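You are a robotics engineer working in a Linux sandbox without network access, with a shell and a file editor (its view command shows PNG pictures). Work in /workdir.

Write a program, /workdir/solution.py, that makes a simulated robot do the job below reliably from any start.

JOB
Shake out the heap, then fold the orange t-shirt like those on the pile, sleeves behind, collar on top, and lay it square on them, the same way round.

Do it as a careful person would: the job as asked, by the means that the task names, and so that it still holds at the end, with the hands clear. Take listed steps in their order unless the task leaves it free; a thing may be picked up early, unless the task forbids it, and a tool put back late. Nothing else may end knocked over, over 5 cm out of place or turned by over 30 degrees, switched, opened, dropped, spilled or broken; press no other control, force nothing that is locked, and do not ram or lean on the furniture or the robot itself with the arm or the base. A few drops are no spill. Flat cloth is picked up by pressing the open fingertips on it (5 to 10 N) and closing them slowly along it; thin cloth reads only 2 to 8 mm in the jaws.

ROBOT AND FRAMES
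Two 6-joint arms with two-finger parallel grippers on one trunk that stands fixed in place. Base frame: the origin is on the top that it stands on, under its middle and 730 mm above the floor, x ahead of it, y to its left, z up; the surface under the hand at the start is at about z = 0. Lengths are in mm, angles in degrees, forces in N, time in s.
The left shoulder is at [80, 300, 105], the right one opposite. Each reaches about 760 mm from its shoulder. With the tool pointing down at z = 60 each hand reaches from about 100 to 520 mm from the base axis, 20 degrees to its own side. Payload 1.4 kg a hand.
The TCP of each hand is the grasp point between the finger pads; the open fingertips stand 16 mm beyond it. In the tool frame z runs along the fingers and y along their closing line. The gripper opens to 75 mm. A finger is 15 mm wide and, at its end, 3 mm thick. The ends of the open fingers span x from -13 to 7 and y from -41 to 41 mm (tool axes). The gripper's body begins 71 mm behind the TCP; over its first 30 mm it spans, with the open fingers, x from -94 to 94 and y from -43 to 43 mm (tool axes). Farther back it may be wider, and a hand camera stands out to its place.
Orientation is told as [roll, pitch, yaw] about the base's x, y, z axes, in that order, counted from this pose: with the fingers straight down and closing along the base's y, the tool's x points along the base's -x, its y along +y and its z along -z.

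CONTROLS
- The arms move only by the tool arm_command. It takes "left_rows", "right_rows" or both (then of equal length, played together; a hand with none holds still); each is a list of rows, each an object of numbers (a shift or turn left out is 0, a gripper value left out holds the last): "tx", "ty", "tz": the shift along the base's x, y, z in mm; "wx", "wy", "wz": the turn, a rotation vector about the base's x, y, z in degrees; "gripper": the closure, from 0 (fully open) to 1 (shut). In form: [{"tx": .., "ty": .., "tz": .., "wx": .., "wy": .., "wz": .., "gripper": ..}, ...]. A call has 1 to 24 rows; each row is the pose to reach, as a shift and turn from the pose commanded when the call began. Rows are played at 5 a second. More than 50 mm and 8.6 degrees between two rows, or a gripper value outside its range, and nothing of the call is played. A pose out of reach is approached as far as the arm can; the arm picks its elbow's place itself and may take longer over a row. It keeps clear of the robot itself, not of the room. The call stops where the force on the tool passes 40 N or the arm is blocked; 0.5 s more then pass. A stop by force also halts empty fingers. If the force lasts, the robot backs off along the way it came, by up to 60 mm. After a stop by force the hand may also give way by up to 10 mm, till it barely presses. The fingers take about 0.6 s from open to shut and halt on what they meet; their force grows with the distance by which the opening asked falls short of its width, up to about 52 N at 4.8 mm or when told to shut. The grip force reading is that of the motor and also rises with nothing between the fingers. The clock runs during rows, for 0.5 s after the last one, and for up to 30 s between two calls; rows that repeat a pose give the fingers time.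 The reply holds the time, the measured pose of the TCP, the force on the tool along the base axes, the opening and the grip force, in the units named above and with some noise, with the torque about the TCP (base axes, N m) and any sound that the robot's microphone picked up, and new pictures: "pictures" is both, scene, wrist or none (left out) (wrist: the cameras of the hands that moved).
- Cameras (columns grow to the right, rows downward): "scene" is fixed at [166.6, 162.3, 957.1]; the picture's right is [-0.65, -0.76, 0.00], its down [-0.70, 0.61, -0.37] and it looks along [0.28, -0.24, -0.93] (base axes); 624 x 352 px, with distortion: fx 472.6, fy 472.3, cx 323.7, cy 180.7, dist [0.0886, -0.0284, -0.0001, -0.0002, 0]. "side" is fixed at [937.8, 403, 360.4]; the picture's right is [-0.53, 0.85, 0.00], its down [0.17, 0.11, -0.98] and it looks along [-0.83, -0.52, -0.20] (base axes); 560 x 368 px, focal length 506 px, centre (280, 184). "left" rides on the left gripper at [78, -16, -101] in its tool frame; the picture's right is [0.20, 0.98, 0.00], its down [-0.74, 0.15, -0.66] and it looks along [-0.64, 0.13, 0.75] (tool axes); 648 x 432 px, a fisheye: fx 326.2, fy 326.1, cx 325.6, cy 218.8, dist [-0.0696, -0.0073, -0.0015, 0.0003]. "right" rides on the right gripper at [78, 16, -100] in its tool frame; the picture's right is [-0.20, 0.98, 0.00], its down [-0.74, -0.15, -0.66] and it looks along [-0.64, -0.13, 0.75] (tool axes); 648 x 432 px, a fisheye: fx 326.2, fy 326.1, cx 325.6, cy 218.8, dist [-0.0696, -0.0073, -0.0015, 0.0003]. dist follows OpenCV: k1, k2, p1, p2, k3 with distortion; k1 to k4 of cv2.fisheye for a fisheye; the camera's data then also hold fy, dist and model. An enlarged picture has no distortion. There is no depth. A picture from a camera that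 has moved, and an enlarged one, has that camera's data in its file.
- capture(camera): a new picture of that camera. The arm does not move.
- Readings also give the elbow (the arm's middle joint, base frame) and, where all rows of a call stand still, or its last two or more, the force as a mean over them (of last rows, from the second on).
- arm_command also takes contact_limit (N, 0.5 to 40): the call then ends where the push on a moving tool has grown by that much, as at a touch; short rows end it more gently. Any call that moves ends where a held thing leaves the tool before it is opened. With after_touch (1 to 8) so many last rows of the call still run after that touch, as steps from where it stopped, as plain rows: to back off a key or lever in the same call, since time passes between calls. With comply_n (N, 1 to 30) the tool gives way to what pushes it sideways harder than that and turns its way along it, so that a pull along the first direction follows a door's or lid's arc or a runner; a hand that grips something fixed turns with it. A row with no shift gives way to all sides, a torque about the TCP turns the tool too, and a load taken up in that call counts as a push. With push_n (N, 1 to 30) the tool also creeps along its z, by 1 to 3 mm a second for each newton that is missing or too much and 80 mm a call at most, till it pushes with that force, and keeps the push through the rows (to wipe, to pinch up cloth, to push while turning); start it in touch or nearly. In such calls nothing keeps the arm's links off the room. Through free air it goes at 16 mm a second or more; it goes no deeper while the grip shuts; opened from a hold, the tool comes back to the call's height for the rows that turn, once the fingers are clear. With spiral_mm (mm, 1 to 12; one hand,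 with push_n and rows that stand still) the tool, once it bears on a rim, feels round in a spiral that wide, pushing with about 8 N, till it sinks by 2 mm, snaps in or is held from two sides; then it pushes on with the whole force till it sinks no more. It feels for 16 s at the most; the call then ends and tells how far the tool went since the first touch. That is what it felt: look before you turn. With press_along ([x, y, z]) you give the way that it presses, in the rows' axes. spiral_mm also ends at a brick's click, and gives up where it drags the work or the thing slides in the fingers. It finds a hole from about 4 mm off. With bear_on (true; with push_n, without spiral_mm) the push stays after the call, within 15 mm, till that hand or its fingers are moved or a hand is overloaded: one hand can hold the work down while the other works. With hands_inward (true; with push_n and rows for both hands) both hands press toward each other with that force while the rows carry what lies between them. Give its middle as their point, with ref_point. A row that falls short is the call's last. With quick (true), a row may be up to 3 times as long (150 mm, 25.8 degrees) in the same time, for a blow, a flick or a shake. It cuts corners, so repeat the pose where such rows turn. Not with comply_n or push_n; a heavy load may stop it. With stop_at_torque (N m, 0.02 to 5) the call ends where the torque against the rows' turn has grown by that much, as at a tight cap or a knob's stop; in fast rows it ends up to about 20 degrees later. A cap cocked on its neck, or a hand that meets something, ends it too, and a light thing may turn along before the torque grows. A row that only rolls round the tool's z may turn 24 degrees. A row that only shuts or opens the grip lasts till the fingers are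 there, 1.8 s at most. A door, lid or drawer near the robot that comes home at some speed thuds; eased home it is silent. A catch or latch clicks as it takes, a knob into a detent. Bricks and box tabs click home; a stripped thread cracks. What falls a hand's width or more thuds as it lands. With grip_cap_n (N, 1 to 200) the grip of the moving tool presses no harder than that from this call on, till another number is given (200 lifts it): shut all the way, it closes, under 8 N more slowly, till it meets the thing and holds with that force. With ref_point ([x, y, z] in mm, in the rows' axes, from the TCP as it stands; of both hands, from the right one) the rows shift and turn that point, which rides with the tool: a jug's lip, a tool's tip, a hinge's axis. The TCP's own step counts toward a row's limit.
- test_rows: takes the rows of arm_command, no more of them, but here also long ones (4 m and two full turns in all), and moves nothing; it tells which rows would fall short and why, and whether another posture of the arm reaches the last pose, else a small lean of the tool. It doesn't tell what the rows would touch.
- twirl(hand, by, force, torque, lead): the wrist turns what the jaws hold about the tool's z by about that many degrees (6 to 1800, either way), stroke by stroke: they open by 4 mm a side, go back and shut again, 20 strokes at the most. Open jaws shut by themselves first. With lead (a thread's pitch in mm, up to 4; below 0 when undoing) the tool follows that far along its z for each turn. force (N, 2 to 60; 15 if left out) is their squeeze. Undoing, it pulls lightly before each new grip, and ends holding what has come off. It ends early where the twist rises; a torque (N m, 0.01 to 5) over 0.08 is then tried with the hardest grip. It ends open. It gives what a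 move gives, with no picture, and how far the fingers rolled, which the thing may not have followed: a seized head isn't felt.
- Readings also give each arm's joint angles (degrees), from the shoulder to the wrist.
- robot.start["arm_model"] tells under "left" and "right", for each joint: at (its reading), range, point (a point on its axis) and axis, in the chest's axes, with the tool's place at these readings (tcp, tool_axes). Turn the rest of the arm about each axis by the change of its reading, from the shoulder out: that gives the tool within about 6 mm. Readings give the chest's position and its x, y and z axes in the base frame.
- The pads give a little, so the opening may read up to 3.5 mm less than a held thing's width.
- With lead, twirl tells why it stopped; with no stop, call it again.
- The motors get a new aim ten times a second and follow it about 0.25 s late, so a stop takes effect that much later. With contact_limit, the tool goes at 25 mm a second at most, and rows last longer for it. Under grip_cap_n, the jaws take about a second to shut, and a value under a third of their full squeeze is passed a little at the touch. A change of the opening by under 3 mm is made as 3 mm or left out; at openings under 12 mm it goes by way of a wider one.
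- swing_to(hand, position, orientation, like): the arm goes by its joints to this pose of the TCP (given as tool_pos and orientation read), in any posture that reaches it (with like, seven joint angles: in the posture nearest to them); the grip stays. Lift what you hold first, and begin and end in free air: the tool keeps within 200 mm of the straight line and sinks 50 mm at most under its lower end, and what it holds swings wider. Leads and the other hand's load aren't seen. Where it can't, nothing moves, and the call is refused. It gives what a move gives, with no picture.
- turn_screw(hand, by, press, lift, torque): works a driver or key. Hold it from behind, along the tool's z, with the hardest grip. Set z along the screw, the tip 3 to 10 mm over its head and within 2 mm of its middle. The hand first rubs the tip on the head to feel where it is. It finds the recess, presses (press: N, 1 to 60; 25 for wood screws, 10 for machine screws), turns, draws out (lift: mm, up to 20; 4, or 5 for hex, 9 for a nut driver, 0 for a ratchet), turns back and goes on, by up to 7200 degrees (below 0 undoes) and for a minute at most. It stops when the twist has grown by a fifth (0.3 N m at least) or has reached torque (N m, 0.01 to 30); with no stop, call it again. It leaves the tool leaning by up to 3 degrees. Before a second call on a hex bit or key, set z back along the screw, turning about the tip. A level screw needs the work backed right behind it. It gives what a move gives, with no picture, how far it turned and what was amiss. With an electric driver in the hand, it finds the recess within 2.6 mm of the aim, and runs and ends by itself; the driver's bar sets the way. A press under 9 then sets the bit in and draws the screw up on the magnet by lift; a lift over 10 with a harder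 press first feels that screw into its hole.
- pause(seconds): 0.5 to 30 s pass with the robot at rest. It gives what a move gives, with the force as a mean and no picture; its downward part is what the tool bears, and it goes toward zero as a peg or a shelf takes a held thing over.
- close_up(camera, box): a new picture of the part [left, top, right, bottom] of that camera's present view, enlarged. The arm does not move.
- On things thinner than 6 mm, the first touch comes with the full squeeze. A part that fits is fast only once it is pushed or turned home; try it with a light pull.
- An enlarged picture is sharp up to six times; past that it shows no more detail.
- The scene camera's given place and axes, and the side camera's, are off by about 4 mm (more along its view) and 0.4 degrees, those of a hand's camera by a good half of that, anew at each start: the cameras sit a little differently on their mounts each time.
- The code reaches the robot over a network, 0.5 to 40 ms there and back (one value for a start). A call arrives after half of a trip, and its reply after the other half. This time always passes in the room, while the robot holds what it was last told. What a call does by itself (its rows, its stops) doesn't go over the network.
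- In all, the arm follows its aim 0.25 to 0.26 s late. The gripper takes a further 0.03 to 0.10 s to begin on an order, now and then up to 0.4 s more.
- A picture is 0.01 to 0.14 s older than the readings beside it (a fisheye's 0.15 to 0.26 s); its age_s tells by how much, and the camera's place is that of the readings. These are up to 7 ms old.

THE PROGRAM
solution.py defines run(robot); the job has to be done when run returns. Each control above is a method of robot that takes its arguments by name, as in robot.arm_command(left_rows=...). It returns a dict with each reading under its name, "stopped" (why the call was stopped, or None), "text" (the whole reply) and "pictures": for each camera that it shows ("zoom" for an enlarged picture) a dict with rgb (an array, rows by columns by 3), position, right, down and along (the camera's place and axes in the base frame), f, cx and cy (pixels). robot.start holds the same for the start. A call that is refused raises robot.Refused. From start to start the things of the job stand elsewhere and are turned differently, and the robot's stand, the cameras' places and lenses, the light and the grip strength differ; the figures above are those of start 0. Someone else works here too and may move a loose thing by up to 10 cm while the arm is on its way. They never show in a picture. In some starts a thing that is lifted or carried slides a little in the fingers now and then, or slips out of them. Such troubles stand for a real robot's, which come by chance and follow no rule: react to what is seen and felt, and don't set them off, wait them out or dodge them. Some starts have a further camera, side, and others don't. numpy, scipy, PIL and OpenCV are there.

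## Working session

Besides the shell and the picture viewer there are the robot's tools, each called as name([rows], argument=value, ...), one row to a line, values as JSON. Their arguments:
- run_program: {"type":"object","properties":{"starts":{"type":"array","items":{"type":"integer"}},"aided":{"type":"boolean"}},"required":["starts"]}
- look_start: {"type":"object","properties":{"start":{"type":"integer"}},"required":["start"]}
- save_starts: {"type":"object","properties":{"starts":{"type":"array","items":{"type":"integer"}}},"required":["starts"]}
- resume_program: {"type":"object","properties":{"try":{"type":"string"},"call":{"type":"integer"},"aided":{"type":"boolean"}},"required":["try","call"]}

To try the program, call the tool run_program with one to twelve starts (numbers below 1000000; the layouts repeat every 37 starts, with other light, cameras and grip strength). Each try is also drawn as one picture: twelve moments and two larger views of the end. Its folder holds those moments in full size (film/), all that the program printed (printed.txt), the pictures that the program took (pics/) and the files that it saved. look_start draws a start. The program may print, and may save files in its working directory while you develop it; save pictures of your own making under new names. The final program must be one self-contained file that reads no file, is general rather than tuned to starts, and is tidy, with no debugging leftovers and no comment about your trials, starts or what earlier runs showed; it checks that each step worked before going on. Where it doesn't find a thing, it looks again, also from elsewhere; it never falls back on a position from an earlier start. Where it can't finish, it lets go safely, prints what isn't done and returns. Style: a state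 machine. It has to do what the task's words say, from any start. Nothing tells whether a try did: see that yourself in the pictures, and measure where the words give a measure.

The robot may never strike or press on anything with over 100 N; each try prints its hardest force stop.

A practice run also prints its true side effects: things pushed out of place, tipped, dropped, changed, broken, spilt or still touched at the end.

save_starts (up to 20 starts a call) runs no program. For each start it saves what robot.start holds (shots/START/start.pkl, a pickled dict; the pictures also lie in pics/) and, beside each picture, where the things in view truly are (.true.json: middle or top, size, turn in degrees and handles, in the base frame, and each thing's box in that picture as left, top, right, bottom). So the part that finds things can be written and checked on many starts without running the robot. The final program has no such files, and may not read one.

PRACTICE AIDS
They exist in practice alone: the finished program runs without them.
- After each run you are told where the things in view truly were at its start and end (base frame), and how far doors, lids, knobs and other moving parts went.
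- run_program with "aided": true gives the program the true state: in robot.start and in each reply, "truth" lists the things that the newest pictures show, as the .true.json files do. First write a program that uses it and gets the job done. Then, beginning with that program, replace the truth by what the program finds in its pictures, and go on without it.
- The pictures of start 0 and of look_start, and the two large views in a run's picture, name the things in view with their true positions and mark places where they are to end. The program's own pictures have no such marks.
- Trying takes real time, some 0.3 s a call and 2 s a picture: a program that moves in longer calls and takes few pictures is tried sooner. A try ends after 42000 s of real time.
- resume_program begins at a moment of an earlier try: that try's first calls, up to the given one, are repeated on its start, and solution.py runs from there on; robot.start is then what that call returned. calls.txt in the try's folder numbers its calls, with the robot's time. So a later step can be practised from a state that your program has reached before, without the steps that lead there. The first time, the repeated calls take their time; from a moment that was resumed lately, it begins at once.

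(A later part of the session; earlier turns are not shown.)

```bash
cd /workdir && cat dev/src/g_shirt.py dev/m0.py dev/m1.py dev/m2.py
```

```text
# ---------------------------------------------------------------- the shirt as seen

def mirrored(half):
    """A line that runs from the right side to the left, given by its left half."""
    half = np.array(half, float)
    return np.vstack([half[:0:-1] * [1.0, -1.0], half])


class Pattern:
    """A stretch of outline, with the cloth on its left, as points on and beside it and their depths in the cloth."""

    def __init__(self, corners, margin=3.0):
        lengths = np.r_[0.0, np.cumsum(norm(np.diff(corners, axis=0)))]
        line = between(corners, np.interp(np.linspace(0, lengths[-1], 60), lengths, np.arange(len(corners))))
        inward = left_of(unit(np.gradient(line, axis=0)))
        self.points = np.vstack([line - margin * inward, line + 3.0 * inward])
        self.depths = np.repeat([-margin, 3.0], len(line))
        self.turn_step = np.degrees(1.0 / norm(line).mean())


# The flat shirt, counted from the middle of its hem toward the collar.
LENGTH, HALF_WIDTH, WAIST, ARMPIT = 405.0, 152.0, 190.0, 225.0
# The strip that is left when the sides are folded in: half its width at the ends and at the waist.
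HALF_STRIP, HALF_WAIST, TAPER = 69.0, 77.0, 0.06
HEM_END = Pattern(mirrored([[0, 0], [0, HALF_WIDTH - 3], [130, HALF_WIDTH]])[::-1], 20.0)
COLLAR_END = Pattern(mirrored([[0, 0], [2, 30], [13, 53], [-1, 78]]))


class Sight:
    """The outline of the largest thing in a mask of a mosaic."""

    def __init__(self, mosaic, mask):
        self.mosaic, self.grid = mosaic, mosaic.grid
        self.outline = self.grid.outline(opened(closed(mask, 3), 1))
        if self.outline is None or len(self.outline) < 120:
            raise Setback("a shirt is not where it was")
        self.mask = self.grid.fill(self.outline)
        self.depth = depth_in(self.mask, self.grid.step)
        self.points = self.grid.points[self.mask]
        self.area = len(self.points) * self.grid.step ** 2
        in_view = depth_in(np.pad(self.mosaic.seen[1:-1, 1:-1], 1), self.grid.step)
        self.whole = (self.grid.sample(in_view, self.outline) < 4.0).sum() < 30

    def within(self, tip, radius=36.0):
        """A place for a pinch: the middle of the cloth near a point of the outline."""
        return self.points[norm(self.points - tip) < radius].mean(0)

    def tips(self):
        return cv2.approxPolyDP(cv2.convexHull(self.outline.astype(np.float32)), 22.0, True)[:, 0].astype(float)

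    def nearest(self, point):
        return self.outline[norm(self.outline - point).argmin()]

    def tip_near(self, point, outward):
        return self.outline[(self.outline @ unit(outward) - 0.5 * norm(self.outline - point)).argmax()]

    def reach(self, frame, asides):
        """How far ahead the cloth reaches in a frame, at each of these distances aside; NaN where there is none."""
        u, v = frame.local(self.outline).T
        return np.array([max(u[np.abs(v - aside) < 3.0], default=np.nan) for aside in asides])

    def midline(self, guess, low, high):
        """The frame along the middle of the cloth within a stretch of a guessed frame."""
        stations = np.linspace(low, high, 12)
        middles = (self.reach(guess.turned(90.0), -stations) - self.reach(guess.turned(-90.0), stations)) / 2
        slope, aside = np.polyfit(stations, np.nan_to_num(middles), 1)
        return Frame(guess.place([0.0, aside]), guess.bearing + np.degrees(np.arctan(slope)))

    def find(self, pattern, near=None, slack=np.inf):
        """The frame in which a pattern fits the outline best, and the misfit.

        Near a given frame, straying from it by the slack counts like a mm of misfit.
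        """
        def misfits(poses):
            spots = poses[..., None, :2] + pattern.points @ turn(2, -poses[..., 2])[..., :2, :2]
            return np.sqrt(np.minimum((self.grid.sample(self.depth, spots) - pattern.depths) ** 2, 900.0).mean(-1))

        def costs(poses):
            return np.hypot(misfits(poses), norm(poses - [*near.origin, near.bearing]) / slack if near else 0.0)

        if near:
            origins, bearings = Grid(near.origin, 54.0, 6.0).spots, near.bearing + np.arange(-24, 25, 6)
        else:
            origins, bearings = self.outline[::5], np.arange(0.0, 360.0, 6.0)
        poses = np.c_[np.repeat(origins, len(bearings), 0), np.tile(bearings, len(origins))]
        poses = poses[np.argsort(costs(poses))[:24]]
        moves = np.array(list(itertools.product((0, -1, 1, -2, 2), repeat=3))) * [1.0, 1.0, pattern.turn_step]
        for step in (3.0, 2.0, 1.0, 0.5):
            poses = poses + step * moves[costs(poses[:, None] + step * moves).argmin(1)]
        best = poses[costs(poses).argmin()]
        return Frame(best[:2], wrap(best[2])), misfits(best)

    def shows_print(self):
        """Whether the light print of the shirt's front shows."""
        tint, inner = self.mosaic.tint, self.depth > 8.0
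        light = (tint[..., 1] > np.median(tint[inner][:, 1]) + 0.35) & ~is_orange(tint - [0.04, 0.0, 0.0])
        return (light & inner).sum() > 100


def look_at_shirt(eyes, around, z=3.0, colour=is_orange):
    """Look at the place around these points, and further where the shirt goes on beyond what was seen."""
    around, views, count = np.asarray(around, float)[:, :2], [], 3
    for _ in range(3):
        grid = Grid(around, 30.0, 50.0)
        near = depth_in(grid.fill(cv2.convexHull(around.astype(np.float32))[:, 0]), grid.step) > -30
        views += eyes.look(grid.points[near], count, z)
        mosaic = Mosaic(eyes, views, Grid(around, 150.0, 2.0), z)
        sight = Sight(mosaic, mosaic.mask(colour))
        if sight.whole:
            break
        around, count = sight.outline + 40.0 * unit(sight.outline - sight.points.mean(0)), 2
    return sight


@dataclass
class Body:
    """The outstretched shirt: its frame leads from the middle of the hem to the middle of the collar."""
    sight: Sight
    frame: Frame
    length: float
    collar_misfit: float

    def outermost(self, side, low, high):
        """The point of the outline farthest out on a side (1 left, -1 right) within a stretch, in the body's frame."""
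        local = self.frame.local(self.sight.outline)
        return local[np.where((local[:, 0] > low) & (local[:, 0] < high), side * local[:, 1], -np.inf).argmax()]

    def edges(self, side):
        """How far the cloth reaches to a side, at places from the hem up to the shoulder."""
        return np.array([side * self.outermost(side, u - 4, u + 4)[1] for u in np.linspace(30, self.length - 45, 14)])

    def cuffs(self, low=ARMPIT):
        return np.array([self.outermost(side, low, np.inf) for side in (1, -1)])

    def sleeve_reach(self):
        """How far the shorter of the sleeves stands out from the trunk."""
        return np.abs(self.cuffs()[:, 1]).min() - HALF_WIDTH

    def is_stretched(self):
        return self.collar_misfit < 7.0 and -42.0 < self.length - LENGTH < 32.0

    def is_strip(self):
        left, right = self.edges(1), self.edges(-1)
        even = (left + right).max() < 206.0 and (left + right)[5:9].mean() > 135.0
        return even and np.abs(left - right)[-6:].mean() < 28.0 and self.is_stretched()


def trace_body(sight, guess):
    """The body near a guessed frame, whether its sides are folded in or not."""
    collar, misfit = sight.find(COLLAR_END, guess.ahead(np.nan_to_num(sight.reach(guess, [0.0])[0])), 5.0)
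    frame = guess
    for _ in range(2):
        u, v = frame.local(sight.points).T
        hem = np.percentile(u[np.abs(v - np.median(v)) < 60.0], 1) - 4.0
        band = v[(u > hem + 20.0) & (u < hem + 50.0)]
        edges = np.array([np.percentile(band, 99) + 2.0, 2.0 - np.percentile(band, 1)])
        excess = edges - np.where(edges > (HALF_WIDTH + HALF_STRIP) / 2, HALF_WIDTH, HALF_STRIP)
        origin = frame.place([hem, (excess[0] - excess[1]) / 2])
        frame = Frame(origin, angle(collar.origin - origin))
    return Body(sight, frame, norm(collar.origin - frame.origin), misfit)


@dataclass
class Packet:
    """The folded shirt on the table: its frame leads from the middle of the fold to the collar."""
    sight: Sight
    frame: Frame
    length: float
    width: float

    def is_sound(self):
        square = self.sight.area > 0.78 * self.length * self.width
        return square and 170.0 < self.length < 250.0 and 145.0 < self.width < 215.0 and self.sight.shows_print()


def trace_packet(sight, guess):
    """The packet that lies along a guessed frame."""
    frame = sight.midline(guess, *np.percentile(guess.local(sight.points)[:, 0], [12, 80]))
    low, high = np.percentile(frame.local(sight.points), [0.2, 99.8], axis=0) + [[-1.0], [1.0]]
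    return Packet(sight, Frame(frame.place([low[0], (low[1] + high[1]) / 2]), frame.bearing), *(high - low))


# ---------------------------------------------------------------- the pile

# A folded shirt, counted from its middle; the frame leads from the collar to the fold.
PILE_RIM = PILE_TOP - 11.0
FOLDED_HALF = np.array([114.0, 94.0])
FOLDED = Pattern(mirrored([[107, 0], [105, 83], [-89, 90], [-103, 60], [-112, 50], [-102, 25], [-99, 0]]))
FOLDED_CORNERS = np.array([[105.0, 83.0], [105.0, 83.0], [89.0, 88.0], [89.0, 88.0]])
NECK_OPENING = Grid([[-85.0, -30.0], [-40.0, 30.0]], 0.0, 5.0).points
CORNERS = np.array([[1.0, 1.0], [1.0, -1.0], [-1.0, -1.0], [-1.0, 1.0]])


def find_pile(eyes, around):
    """The frame of the pile's top shirt. Its collar shows in the outline, and by being darker than the chest."""
    sight = look_at_shirt(eyes, around, PILE_RIM, is_blue)
    middle, _, bearing = cv2.minAreaRect(sight.outline.astype(np.float32))

    def doubt(fit):
        neck, chest = (sight.grid.sample(sight.mosaic.tint, fit[0].place(k * NECK_OPENING)).mean() for k in (1, -1))
        return fit[1] + 5.0 * (neck - chest)

    pile, misfit = min((sight.find(FOLDED, Frame(np.array(middle), bearing + a)) for a in (0, 90, 180, 270)), key=doubt)
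    if misfit > 7.0:
        raise Setback("the pile is not in plain sight")
    return pile


def follow_pile(mosaic, pile):
    """Where the pile has gone, if its top shirt shows outside its place from under the orange one; else None."""
    blue = mosaic.mask(is_blue)
    if opened(blue & (np.abs(pile.local(mosaic.grid.points)) > FOLDED_HALF + 14.0).any(-1), 2).sum() < 150:
        return None
    evidence = 1.0 * blue - (mosaic.seen & ~blue & ~mosaic.mask(is_orange))
    spots = pile.place(Grid(CORNERS * FOLDED_HALF, -6.0, 6.0).spots)
    shifts = Grid([0.0, 0.0], 120.0, 5.0).spots
    scores = mosaic.grid.sample(evidence, spots + shifts[:, None]).mean(1) - norm(shifts) / 5000.0
    return Frame(pile.origin + shifts[scores.argmax()], pile.bearing)


class Stacked:
    """The shirt on the pile, measured in the pile's frame. Its edges are counted round from the fold."""

    def __init__(self, sight, pile):
        self.sight, self.pile = sight, pile
        frames, local = [pile.turned(90.0 * i) for i in range(4)], pile.local(sight.outline)
        self.corners = local[(local @ (CORNERS * [[1.0, 1.0], [1.0, 1.0], [0.6, 1.0], [0.6, 1.0]]).T).argmax(0)]
        middles = np.array([frame.local(sight.points.mean(0))[1:] for frame in frames])
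        asides = middles + np.outer([56.0, 70.0, 56.0, 70.0], np.linspace(-1.0, 1.0, 11))
        reaches = np.nan_to_num([sight.reach(frame, row) for frame, row in zip(frames, asides)])
        outermost = np.array([frame.local(sight.outline)[:, 0].max() for frame in frames])
        self.overhang = outermost - np.tile(FOLDED_HALF, 2)
        self.bulges = outermost - np.percentile(reaches, 65, axis=1)
        self.skew = np.degrees(np.mean((reaches[:, 0] - reaches[:, -1]) / np.ptp(asides, axis=1)))
        self.fill = sight.area / np.prod(outermost[:2] + outermost[2:])
        collar, self.collar_misfit = sight.find(COLLAR_END, frames[2].ahead(100.0))
        self.collar_aside = pile.local(collar.origin)[1] - (outermost[1] - outermost[3]) / 2

    def lacks(self):
        """How far each corner would have to be drawn out to its place."""
        reaches = self.corners * CORNERS
        opposite = np.c_[reaches[[3, 2, 1, 0], 0], reaches[[1, 0, 3, 2], 1]]
        return CORNERS * (np.maximum((reaches + opposite) / 2, FOLDED_CORNERS) - reaches).clip(min=0.0)

    def is_folded(self):
        oversize = self.overhang[:2] + self.overhang[2:]
        whole = self.sight.shows_print() and self.collar_misfit < 9.0 and norm(self.lacks()).max() < 85.0
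        return whole and oversize.max() < 45.0

    def flaw(self):
        """The worst departure from a neat shirt that lies square on the pile, as a share of what is allowed."""
        lengths = np.abs([*self.overhang, *(self.overhang[:2] + self.overhang[2:]), self.collar_aside]) / 25.0
        return max(*lengths, *self.bulges / 18.0, abs(self.skew) / 9.0, (1.0 - self.fill) / 0.2,
                   self.collar_misfit / 8.0)


def inspect_pile(eyes, pile):
    """Look down on each edge of the pile, and take the shirt's outline there from that view."""
    corners, outward = pile.place(CORNERS * FOLDED_HALF), heading(pile.bearing + np.arange(0.0, 360.0, 90.0))
    z = PILE_TOP + 8.0
    views = [eyes.look_down(np.linspace(corners[1 - i], corners[-i], 5), outward[i], z) for i in range(4)]
    mosaic = Mosaic(eyes, views, Grid(corners, 150.0, 2.0), z)
    beyond = (mosaic.grid.points - pile.origin) @ outward.T - np.tile(FOLDED_HALF, 2)
    nearest = (np.moveaxis(beyond, -1, 0) - 1000.0 * (mosaic.details == 0)).argmax(0)
    return Stacked(Sight(mosaic, np.choose(nearest, is_orange(mosaic.tints)) & mosaic.seen), pile)



HALF_STRIP = 84.
def plan_tuck(hands, body, tip):
    side = np.sign(tip[1])
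    inward, line, strokes = -side * heading(body.frame.bearing + 90.0), 96 - 0.065 * tip[0], []
    for inset in np.arange(10.0, 60.0, 8.0) + 4.0 * min(hands.misses, 2):
        start, radius = body.frame.place(tip) + inset * inward, abs(tip[1]) - inset - line
        end = body.frame.place([tip[0] - 2.0 * 0.065 * radius * (tip[0] > 100), side * max(line - radius + 2.0, -64)])
        if hands.table.grid.sample(hands.table.room, start - 20.0 * inward) > -4.0:
            stroke = Stroke(arc(at_height(start, 2.0), at_height(end, 15.0), max(0.8 * radius, 15.0)), angle(inward), opening=40.0, wipe=at_height(20.0 * inward, 0.0))
            strokes += [replace(stroke, leeway=30.0, slant=np.linspace(15.0 * (not hands.misses), -25.0, 9)), stroke]
    return hands.plan_either(*strokes[:4])
def plan_double(hands, body, gap=10., toe=165.):
    frame, wipe = body.frame, at_height(-30.0 * heading(body.frame.bearing), 3.0)
    for inset, span in itertools.product((12.0, 28.0, 42.0, 56.0, 76.0), (124.0, 140.0)):
        asides = np.array([span, -span]) / 2
        along = body.sight.reach(frame, [56.0, -56.0]).min() - inset - 5.0 * min(hands.misses, 2)
        points = at_height(frame.place(np.c_[[along] * 2, asides]), 3.0)
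        end = at_height(frame.place([2.0 * body.length - LENGTH - along + gap, 0.0]), 26.0)
        strokes = abreast(points, arc(points.mean(0), end, 160.0 - 0.8 * inset), np.full(9, frame.bearing), span, toe_in=toe, leeway=45.0, opening=46.0, wipe=wipe, slant=np.linspace(0, -25., 9))
        if plan := hands.table.grid.sample(hands.table.inland, points).min() > 22.0 and hands.plan(strokes):
            return plan
def plan_lift(hands, packet, pile, along=48., inset=20., opening=54., slant=6., press=8.):
    sides = [packet.frame.ahead(packet.length - along).turned(deg) for deg in (-90.0, 90.0)]
    points = at_height([side.place([packet.sight.reach(side, [0.0])[0] - inset, 0.0]) for side in sides], 3.0); k = (packet.length - along + 5) / HANGING
    raised = upright(Frame(points.mean(0)[:2], packet.frame.bearing + 180), k * RAISING, 3.0)
    for leeway in (15.0, 45.0):
        laid = upright(pile.turned(180.).ahead(packet.length / 2 - along), k * LAYING, PILE_TOP)
        way = np.vstack([raised, np.linspace(raised[-1], laid[0], 4)[1:-1], laid])
        facings = np.interp(np.arange(len(way)), [5, 8], [facing_of(points), pile.bearing])
        strokes = abreast(points, way, facings, norm(points[0] - points[1]), toe_in=90.0, slant=slant, leeway=leeway, opening=opening, press=press)
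        for stroke in strokes.values(): stroke.wipe = at_height(-24.0 * heading(stroke.across[-1]), 0.0)
        if plan := hands.plan(strokes): return plan
def plan_one(hands, packet, pile, inset=10., across=0., end=104., low=16., slant=0., **manner):
    hand, plans = 'left', []
    raised, laid = upright(packet.frame.ahead(inset), 1.1 * RAISING, 3.0), upright(pile.ahead(end - inset), 1.1 * LAYING, PILE_TOP); laid[-1, 2] = PILE_TOP + low
    way = np.vstack([raised, np.linspace(raised[-1], laid[0], 4)[1:-1], laid])
    turning = wrap(pile.bearing + 180.0 - packet.frame.bearing)
    return hands.plan({hand: Stroke(way, packet.frame.bearing + across + np.interp(np.arange(len(way)), [5, 8], [0.0, turning]), 5.0, slant=np.interp(np.arange(len(way)), [0, 4, 10, 16], np.broadcast_to(slant, 4)), **manner)})
def packet_of(j, f):
    j.around = f.ahead(100).place(CORNERS * FOLDED_HALF); return trace_packet(j.look(10.0), f)
def finish(robot, j): inspect_pile(j.eyes, j.pile); zoom(robot, at_height(j.pile.origin, 60.))
def widths(k):
    f = k.pile; us = np.array([80, 40, 0, -40, -70]); log('NOTE sides', R0(k.sight.reach(f.turned(90), -us)), R0(k.sight.reach(f.turned(-90), us)))
def pat(robot, j, k, u, prof, opening=50., slant=0., across=0.):
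    H = j.hands; strokes = {}
    for hand, side in zip(HANDS, (1, -1)):
        f = j.pile.ahead(u).turned(90. * side); edge = np.nanmax(k.sight.reach(f, [-30, 0, 30]))
        strokes[hand] = Stroke(upright(f, np.array([[edge + 22, prof[0][1]], *prof]), 0.), j.pile.bearing - side * across, 20., slant=slant, opening=opening, wipe=at_height(25 * heading(f.bearing), 0.))
    plan = H.plan(strokes); log('PAT', brief(plan)); flush_look()
    H.rig.travel({h: r.postures[0] for h, r in plan.items()}, dict.fromkeys(HANDS, opening)); H.advance(plan, slice(1, 3), GENTLE); H.advance(plan, slice(3, -3), CREEP); H.rig.flush()
    zoom(robot, at_height(j.pile.origin, 60.)); H.advance(plan, slice(-3, None), GENTLE)
def check(robot, j):
    k = inspect_pile(j.eyes, j.pile); widths(k); zoom(robot, at_height(j.pile.origin, 60.)); return k
def plan_carry2(hands, packet, pile, back=22., banks=(-20, 50, 50, -10), narrow=0., wipe=24., inset=12.):
    sides = [packet.frame.ahead(back).turned(deg) for deg in (-90.0, 90.0)]
    points = at_height([side.place([packet.sight.reach(side, [0.0])[0] - inset, 0.0]) for side in sides], 3.0)
    raised = upright(Frame(points.mean(0)[:2], packet.frame.bearing), RAISING, 3.0)
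    for leeway, run in itertools.product((15.0, 45.0), HANGING - np.array([0.0, 35.0, 60.0])):
        laid = upright(pile.ahead(104.0 - back), np.maximum(LAYING, -run), PILE_TOP)
        way = np.vstack([raised, np.linspace(raised[-1], laid[0], 4)[1:-1], laid]); n = np.arange(len(way))
        facings = np.interp(n, [5, 8], [facing_of(points), pile.bearing])
        strokes = abreast(points, way, facings, norm(points[0] - points[1]) - narrow, toe_in=90.0, slant=10.0, leeway=leeway, opening=50.0)
        for side, stroke in zip((1, -1), strokes.values()):
            stroke.wipe = at_height(-wipe * heading(stroke.across[-1]), 0.0); stroke.bank = side * np.interp(n, [0, 3, 11, 16], banks)
        if plan := hands.plan(strokes):
            log('ATT', [[att(r, i) for i in range(2, 19, 3)] for r in plan.values()]); return plan
def pat(robot, j, k, u, prof, opening=60., bank=0.):
    H = j.hands; strokes = {}
    for hand, side in zip(HANDS, (1, -1)):
        f = j.pile.ahead(u).turned(90. * side); edge = np.nanmax(k.sight.reach(f, [-30, 0, 30]))
        strokes[hand] = Stroke(upright(f, np.array([[edge + 22, prof[0][1]], *prof]), 0.), j.pile.bearing, 20., bank=-side * bank, opening=opening, wipe=at_height(45 * heading(f.bearing), 0.))
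    plan = H.plan(strokes); log('PAT', brief(plan)); flush_look()
    H.rig.travel({h: r.postures[0] for h, r in plan.items()}, dict.fromkeys(HANDS, opening)); H.advance(plan, slice(1, 3), GENTLE); H.advance(plan, slice(3, -3), CREEP); H.rig.flush()
    zoom(robot, at_height(j.pile.origin, 60.)); H.advance(plan, slice(-3, None), GENTLE)
def plan_lift(hands, packet, pile, hang, inset=26., opening=66., slant=6., press=8., banks=(15, -35, -35, 15), wipe=30.):
    sides = [packet.frame.ahead(hang).turned(deg) for deg in (-90.0, 90.0)]
    points = at_height([side.place([packet.sight.reach(side, [0.0])[0] - inset, 0.0]) for side in sides], 3.0); k = (hang + 5) / HANGING
    raised = upright(Frame(points.mean(0)[:2], packet.frame.bearing + 180), k * RAISING, 3.0)
    for leeway in (15.0, 45.0):
        laid = upright(pile.turned(180.).ahead(hang - 110.), k * LAYING, PILE_TOP)
        way = np.vstack([raised, np.linspace(raised[-1], laid[0], 4)[1:-1], laid]); n = np.arange(len(way))
        facings = np.interp(n, [5, 8], [facing_of(points), pile.bearing])
        strokes = abreast(points, way, facings, norm(points[0] - points[1]), toe_in=90.0, slant=slant, leeway=leeway, opening=opening, press=press)
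        for side, stroke in zip((1, -1), strokes.values()):
            stroke.wipe = at_height(-wipe * heading(stroke.across[-1]), 0.0); stroke.bank = side * np.interp(n, [0, 3, 11, 16], banks)
        if plan := hands.plan(strokes): return plan
def packet_after(robot, j):
    j.around = j.body.frame.ahead(WAIST / 2).place(CORNERS * FOLDED_HALF)
    p = trace_packet(j.look(10.0), j.body.frame.ahead(WAIST).turned(180.0)); lower = j.body.frame.local(p.frame.origin)[0]
    log('NOTE packet at call', robot.n, 'lower half %.0f' % lower); zoom(robot, at_height(p.frame.place([80, 0]), 0)); return p, lower
def plan_tray(hands, packet, pile, hang, inset=26., opening=66., slant=6., press=8., wipe=30., low=12., **manner):
    sides = [packet.frame.ahead(hang).turned(deg) for deg in (-90.0, 90.0)]
    points = at_height([side.place([packet.sight.reach(side, [0.0])[0] - inset, 0.0]) for side in sides], 3.0)
    a, b = points.mean(0), pile.place([packet.length / 2 - hang, 0.])
    way = np.vstack([np.linspace(a, at_height(a, 150.), 4), np.linspace(at_height(a, 170.), at_height(b, 170.), 6)[1:-1], np.linspace(at_height(b, 160.), at_height(b, PILE_TOP + low), 4)])
    facings = np.interp(np.arange(len(way)), [3, 8], [facing_of(points), pile.bearing])
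    for leeway in (15.0, 45.0):
        strokes = abreast(points, way, facings, norm(points[0] - points[1]), toe_in=90.0, slant=slant, leeway=leeway, opening=opening, press=press, strictness=30., **manner)
        for stroke in strokes.values(): stroke.wipe = at_height(-wipe * heading(stroke.across[-1]), 0.0)
        if plan := hands.plan(strokes): return plan

def zoom(robot, xyz, cam='side', half=110):
    P = robot.capture(camera=cam)['pictures'][cam]; d = np.array(xyz) - P['position']; u, v = np.array([d @ P['right'], d @ P['down']]) / (d @ P['along']) * P['f'] + [P['cx'], P['cy']]
    h, w = P['rgb'].shape[:2]; u = int(np.clip(u, half, w - 1 - half)); v = int(np.clip(v, half, h - 1 - half))
    cv2.imwrite('p%02d_z.jpg' % NSNAP[0], robot.close_up(camera=cam, box=[u - half, v - half, u + half, v + half])['pictures']['zoom']['rgb'][..., ::-1]); NSNAP[0] += 1
def film(robot, j, plan, cuts, pace, pause=None):
    H = j.hands; j.sight = None; H.pinch(plan); at = lambda: np.mean([H.tip(h) for h in plan], 0) * [1, 1, .7]; zoom(robot, at())
    for a, b in zip([3] + cuts, cuts + [-3]):
        H.advance(plan, slice(a, b), pace)
        if b == pause: H.rig.stay(3)
        H.check_hold(plan); zoom(robot, at())
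    log('WIDTHS', [H.rig.width(h) for h in plan]); H.let_go(plan); zoom(robot, at() * [1, 1, .3])

def main(robot):
    if robot.start['time_s'] < 1: return Job(robot).run()
    j = job_of(robot, (474, 202, -23)); p = packet_of(j, Frame(np.array([345., -209.]), 213.2))
    film(robot, j, plan_tray(j.hands, p, j.pile, 108.), [6, 11, 13], CARRYING, 11); check(robot, j)
```

```bash
cd /workdir && cat dev/src/f_spread.py dev/x1.py dev/x2.py dev/build.py dev/r.sh; cat dev/t6.py
```

```text
# ---------------------------------------------------------------- shaking out

SHAKE_HEIGHT, HANG_HEIGHT = 490.0, 425.0


@dataclass
class Lane:
    """A strip of table along which the hanging shirt is drawn toward the robot."""
    end: np.ndarray
    bearing: float
    run: float

    def place(self, hand, span, out, z):
        along = heading(self.bearing)
        return at_height(self.end + np.multiply.outer(out, along) + NOMINAL[hand].side * span / 2 * left_of(along), z)


def footprint(lengths, half_width, weight):
    """Where laid cloth will lie: how far out from the held edge, how far aside, and how much it matters."""
    return [[out, aside, weight] for out in lengths for aside in (-half_width, 0.0, half_width)]


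LOOSE_SHAPE = np.array(footprint((0, 120, 250), 150.0, 1.0) + footprint([340], 60.0, 0.3))
FLAT_SHAPE = np.array(footprint((0, 70, 140, 355), 150.0, 1.5) + footprint([392], 60.0, 0.8)
                      + footprint((230, 300), 232.0, 1.2) + footprint([330], 195.0, 0.8))
EDGE_SHAPE = np.array(footprint([-15], 155.0, 4.0) + footprint((100, 200), 150.0, 0.5))


def rate_edges(table, bearings, shape, step):
    """Places and bearings for a held edge, each with a cost for what the cloth would lie on."""
    ends = Grid([[90.0, -390.0], [330.0, 390.0]], 0.0, step).spots
    ends, bearings = np.repeat(ends, len(bearings), 0), np.tile(bearings, len(ends))
    spots = ends[:, None] + shape[:, :1] * heading(bearings)[:, None] + shape[:, 1:2] * heading(bearings + 90)[:, None]
    lack = np.maximum((45.0 - table.clearance) / 25.0, (20.0 - table.inland) / 25.0).clip(min=0.0)
    return ends, bearings, table.grid.sample(lack, spots) ** 2 @ shape[:, 2]


def find_lanes(table, span, shape):
    """Lanes, best first, for cloth of this shape that is held by this span."""
    ends, bearings, costs = rate_edges(table, np.linspace(-48.0, 48.0, 17), shape, 10.0)
    along, aside, runs = heading(bearings), heading(bearings + 90), np.full(len(ends), 450.0)
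    for arm in NOMINAL.values():
        hand = ends + arm.side * span / 2 * aside
        offset = hand - arm.foot[:2]
        cramped = [150 - norm(offset), 135 - norm(hand), 45 - table.grid.sample(table.room, hand)]
        edge = ends[:, None] + np.linspace(-135, 135, 7)[:, None] * aside[:, None]
        for distance in (norm(edge - arm.foot[:2]).min(1), norm(edge).min(1)):
            cramped += [150 - distance, 0.3 * (180 - distance)]
        costs += (np.maximum(cramped, 0.0) ** 2).sum(0) / 50.0
        reach = np.sqrt(np.maximum(665.0 ** 2 - (offset * aside).sum(1) ** 2, 0))
        runs = np.minimum(runs, reach - (offset * along).sum(1))
        shoulder = norm(ends + 360.0 * along + arm.side * 66.0 * aside - arm.foot[:2])
        costs += (np.maximum(shoulder - 560.0, 0.0) / 70.0) ** 2 + (np.maximum(shoulder - 635.0, 0.0) / 8.0) ** 2
    costs += ((450.0 - runs) / 25.0) ** 2 + (bearings / 60.0) ** 2
    for lane in table.awkward_lanes:
        costs += 5.0 * np.exp(-(norm(ends - lane.end) / 40.0) ** 2 - ((bearings - lane.bearing) / 12.0) ** 2)
    for _ in range(4):
        i = costs.argmin()
        yield Lane(ends[i], bearings[i], runs[i])
        costs[(norm(ends - ends[i]) < 25) & (np.abs(bearings - bearings[i]) < 20)] = np.inf


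def lay_down(lane, hand, span):
    share = np.linspace(1.0, 0.0, 9)
    return lane.place(hand, span, lane.run * share, 10.0 + (HANG_HEIGHT - 10.0) * share ** 1.25)


def facing_of(points):
    """The bearing square to the line between the left hand's point and the right hand's."""
    return wrap(angle(points[0] - points[1]) - 90.0)


def abreast(points, middles, facings, span, toe_in=0.0, **manner):
    """Strokes for both hands, which start at these points and then keep this span about a common way.

    The lines in which the hands close are turned toward each other by toe_in.
    """
    aside = at_height(np.reshape(span, (-1, 1)) / 2 * heading(facings + 90.0), 0.0)
    manner.setdefault("wipe", at_height(-22.0 * heading(facings[-1]), 2.0))
    return {hand: Stroke(np.vstack([point, (middles + side * aside)[1:]]), facings - side * toe_in, **manner)
            for hand, side, point in zip(HANDS, (1, -1), points)}


def plan_spread(hands, points, span, shape):
    """A plan to take the shirt at two points (left hand, right hand), lift it over a lane and lay it along it."""
    share, middle, apart = np.linspace(0.0, 1.0, 7), np.mean(points, 0)[:2], norm(points[0] - points[1])
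    for lane in find_lanes(hands.table, span, shape):
        lift = at_height(between([middle, lane.place("left", 0.0, 0.6 * lane.run, 0.0)[:2]], share),
                         between([points[:, 2].max() + 70.0, SHAKE_HEIGHT], share ** 0.7))
        middles = np.vstack([at_height(middle, 0.0), lift, lay_down(lane, "left", 0.0)])
        facings = np.pad(between([facing_of(points), lane.bearing], share), (1, 9), "edge")
        spans = np.r_[apart, apart - 16.0 * share, [span] * 9]
        plan = hands.plan(abreast(points, middles, facings, spans))
        if plan:
            return plan, lane
    return None


def plan_swap(hands, points):
    """A plan to lay the held edge down with one end behind the other, so that the hands can change places."""
    ends, bearings, costs = rate_edges(hands.table, [-90.0, -80.0, -70.0, 70.0, 80.0, 90.0], EDGE_SHAPE, 15.0)
    span, middle = min(norm(points[0] - points[1]), 260.0), np.mean(points, 0)[:2]
    for i in np.argsort(costs + (norm(ends - [310.0, 0.0]) / 40.0) ** 2)[:60:3]:
        along = heading(bearings[i])
        keys = [[*middle, 70.0, facing_of(points)], [*ends[i] + 110.0 * along + [60.0, 0.0], 450.0, bearings[i] / 2],
                [*ends[i] + 170.0 * along, 220.0, bearings[i]], [*ends[i], 10.0, bearings[i]]]
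        way = np.vstack([[*middle, 0.0, facing_of(points)], dense(keys, 5)])
        eased = np.interp(np.arange(len(way)), [0, 2], [1.0, 0.0])
        plan = hands.plan(abreast(points, way[:, :3], way[:, 3], span + eased * (norm(points[0] - points[1]) - span)))
        if plan and plan_spread(hands, at_height([plan[h].stroke.way[-1] for h in HANDS[::-1]], 0.0), span, FLAT_SHAPE):
            return plan, Lane(ends[i], bearings[i], 250.0)
    return None


def spread(hands, plan, lane, span, sweep=False):
    """Lift the pinched shirt, draw it taut or to this span, shake it and lay it down."""
    def aloft(width, moves, pace):
        ways = {hand: [lane.place(hand, width, 0.6 * lane.run + out, SHAKE_HEIGHT + up) for out, up in moves] for hand in HANDS}
        onward = hands.plan_onward(ways, lane.bearing, lets_go=False)
        for i in range(len(moves) if onward else 0):
            hands.advance(onward, slice(3 + i, 4 + i), pace)
        return onward

    hands.advance(plan, slice(3, 4), STEADY)
    hands.advance(plan, slice(4, 10), 70.0)
    while True:
        hands.check_hold(plan)
        width = norm(hands.tip("left") - hands.tip("right"))
        pull = (hands.rig.lag("left") - hands.rig.lag("right"))[:2] @ heading(lane.bearing + 90.0)
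        if pull > 24.0 or width > span - 1.0 or not aloft(min(width + 36.0, span), [(0, 0)], STEADY):
            break
    width -= 1.5 * max(pull - 16.0, 0.0)
    aloft(width, [(-50, -80), (40, 0), (-50, -80), (40, 0)], FLICK)
    if sweep:
        aloft(width, [(-120, -30), (-120, -110), (-60, -200), (30, -290), (130, -330), (130, -200), (110, -30)], 70.0)
    for shift, narrowing in itertools.product((0.0, 30.0, 60.0), (0.0, 30.0)):
        moved = replace(lane, end=lane.end + shift * heading(lane.bearing), run=lane.run - 1.5 * shift)
        ways = {hand: lay_down(moved, hand, width - narrowing) for hand in HANDS}
        if onward := hands.plan_onward(ways, lane.bearing, wipe=plan["left"].stroke.wipe):
            plan = onward
            break
    hands.advance(plan, slice(-12, -11), 70.0)
    hands.advance(plan, slice(-11, -3), STEADY)
    hands.check_hold(plan)
    hands.let_go(plan)


def swings(hand, start, end):
    """Ways between two points round a hand's own foot: a wide one, and one that passes inside the mast."""
    foot = NOMINAL[hand].foot[:2]
    ends = np.array([start[:2], end[:2]]) - foot
    for radius in (norm(ends).mean(), 175.0):
        radii = between([norm(ends[0]), radius, radius, norm(ends[1])], np.linspace(0, 3, 9))
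        places = foot + radii[:, None] * heading(np.linspace(*angle(ends), 9))
        yield at_height(places, np.linspace(start[2], end[2], 9))[1:-1]


def plan_fetch(hands, hand, point, lane):
    """A plan to lift the shirt by one point and draw it across the lane, where both hands reach it."""
    foot, middle = NOMINAL[hand].foot[:2], min(0.45 * lane.run, 170.0)
    aloft = foot + unit(point[:2] - foot) * np.clip(norm(point[:2] - foot), 210.0, 450.0)
    raised = np.linspace(point, at_height(aloft, HANG_HEIGHT), 7)
    laid = np.linspace(lane.place(hand, -200.0, middle, SHAKE_HEIGHT), lane.place(hand, 300.0, middle, 25.0), 7)
    for swing in swings(hand, raised[-1], laid[0]):
        way = np.vstack([raised, swing, laid])
        over_table = hands.table.grid.sample(hands.table.inland, way).min() > 20.0
        if plan := over_table and hands.plan({hand: Stroke(way, NOMINAL[hand].bearing(way) + 90.0)}):
            return plan
    return None


CAP = 5800
@wrapped(Job, 'square_up')
def _(old, self):
    r = old(self)
    if r is not State.SQUARE_UP: snap(SPY[0])
    if r is State.SHAKE_OUT and time.time() - SPY[0].t0 > CAP - 2200: raise Halt('checked')
    return r
CAP = 5000
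@wrapped(Job, 'shake_out')
def _(old, self):
    if time.time() - SPY[0].t0 > 3300: raise Halt('slow')
    return old(self)
@wrapped(Job, 'square_up')
def _(old, self):
    TAG[0] = 'square_up'
    if self.pile.origin[0] < 250:
        r = old(self)
        if r is State.SQUARE_UP and self.tugs < 4: return r
    else:
        k = inspect_pile(self.eyes, self.pile); snap(SPY[0], ('side',))
        toe = 90. * ((int(self.pile.origin[0] * 7) + self.hands.misses) % 2); log('NOTE toe', toe)
        if self.hands.misses < 2 and (plan := plan_relay(self.hands, k, toe)): self.make(plan, CARRYING, 5)
    inspect_pile(self.eyes, self.pile); snap(SPY[0]); raise Halt('checked')
"""build.py EXPERIMENT [RUN whose survey is embedded]"""
import sys,glob,pickle,zlib,base64,numpy as np
src=''.join(open(f).read() for f in sorted(glob.glob('/workdir/dev/src/*.py')))
if len(sys.argv)>1: src+=open('/workdir/dev/hook.py').read()+''.join(open(f'/workdir/dev/{e}.py').read() for e in sys.argv[1].split(','))
if len(sys.argv)>2:
    S=pickle.load(open(f'/workdir/runs/{sys.argv[2]}/survey.pkl','rb')); L=lambda v:np.asarray(v).tolist()
    D=dict(pictures={h:{k:L(v) for k,v in S['start']['pictures'][h].items() if k!='rgb'} for h in('left','right')},truth=S['truth'],pose={k:L(v) for k,v in S['start'].items() if k.endswith(('tool_pos','orientation'))},errors={h:L(e) for h,e in S['errors'].items()},colour={h:L(e) for h,e in S['colour'].items()},
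        table={k:np.clip(v,-200,200).astype('i2').tobytes() for k,v in S['table'].items()})
    src+='STATE = %r\n'%base64.b85encode(zlib.compress(pickle.dumps(D,4),9))
open('/workdir/solution.py','w').write(src.rstrip('\n')+'\n')
# r.sh [cols width]: log and pictures of the last run
d=$(ls -d runs/* | tail -1); date; echo $d; cut -c1-220 $d/log.txt | grep -Ev "^  #|^LOOK|^LACKS" ; grep -E "STOPPED|ODD" $d/log.txt | cut -c1-300; python3 dev/mk.py ${1:-4} ${2:-420} $d/*.jpg
exec(open('/workdir/dev/ld.py').read())
def survey_of(s): return sorted(glob.glob(f'/workdir/runs/0[1-9]*_start{s}/survey.pkl'))[-1].split('/')[-2]
def pile_of(run): b=pickle.load(open(f'/workdir/runs/{run}/survey.pkl','rb'))['truth']['folded blue t-shirt']; return Frame(np.array(b['centre'][:2]),wrap(b['yaw']-88.7))
def fake_packet(f): g=f.ahead(195).turned(180); return Packet(fake_sight(g.place([[0,83],[0,-83],[210,-80],[210,80]])),g,210.,186.)
b=lambda p: p and ' '.join(f'{h}{a[:2]}{e}{c:.0f}'.replace(' ','') for h,a,e,c in sorted(brief(p)))
def setup(s):
    r=survey_of(s); H=hands_of(r); l=next(find_lanes(H.table,283.,FLAT_SHAPE)); return H,pile_of(r),l,Frame(l.end-35*heading(l.bearing),l.bearing)
def one(s):
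    H,pile,l,f=setup(s); B=fake_body(f); c=lambda p:p and int(cost_of(p)); P=fake_packet(f)
    d=plan_double(H,fake_body(f,72.)); st=plan_carry(H,P,pile) or plan_ferry(H,P,pile)
    print(s,R0(l.end),int(l.bearing),int(l.run),[c(plan_tuck(H,B,B.outermost(s,*k))) for s in(1,-1) for k in((42,50),(225,999))],d and R0(f.local(d['left'].stroke.way[0])),c(d),'|',b(st),st and int(pile.local(list(st.values())[0].stroke.way[-9])[0]),'in',int(H.table.grid.sample(H.table.inland,B.sight.outline).min()),'cl',int(H.table.grid.sample(H.table.clearance,B.sight.outline).min()),flush=True)
def each(one):
    import multiprocessing as mp
    with mp.Pool(2) as p: p.map(one,[int(a) for a in sys.argv[1:]] or range(37),1)
if __name__=='__main__': each(one)
```

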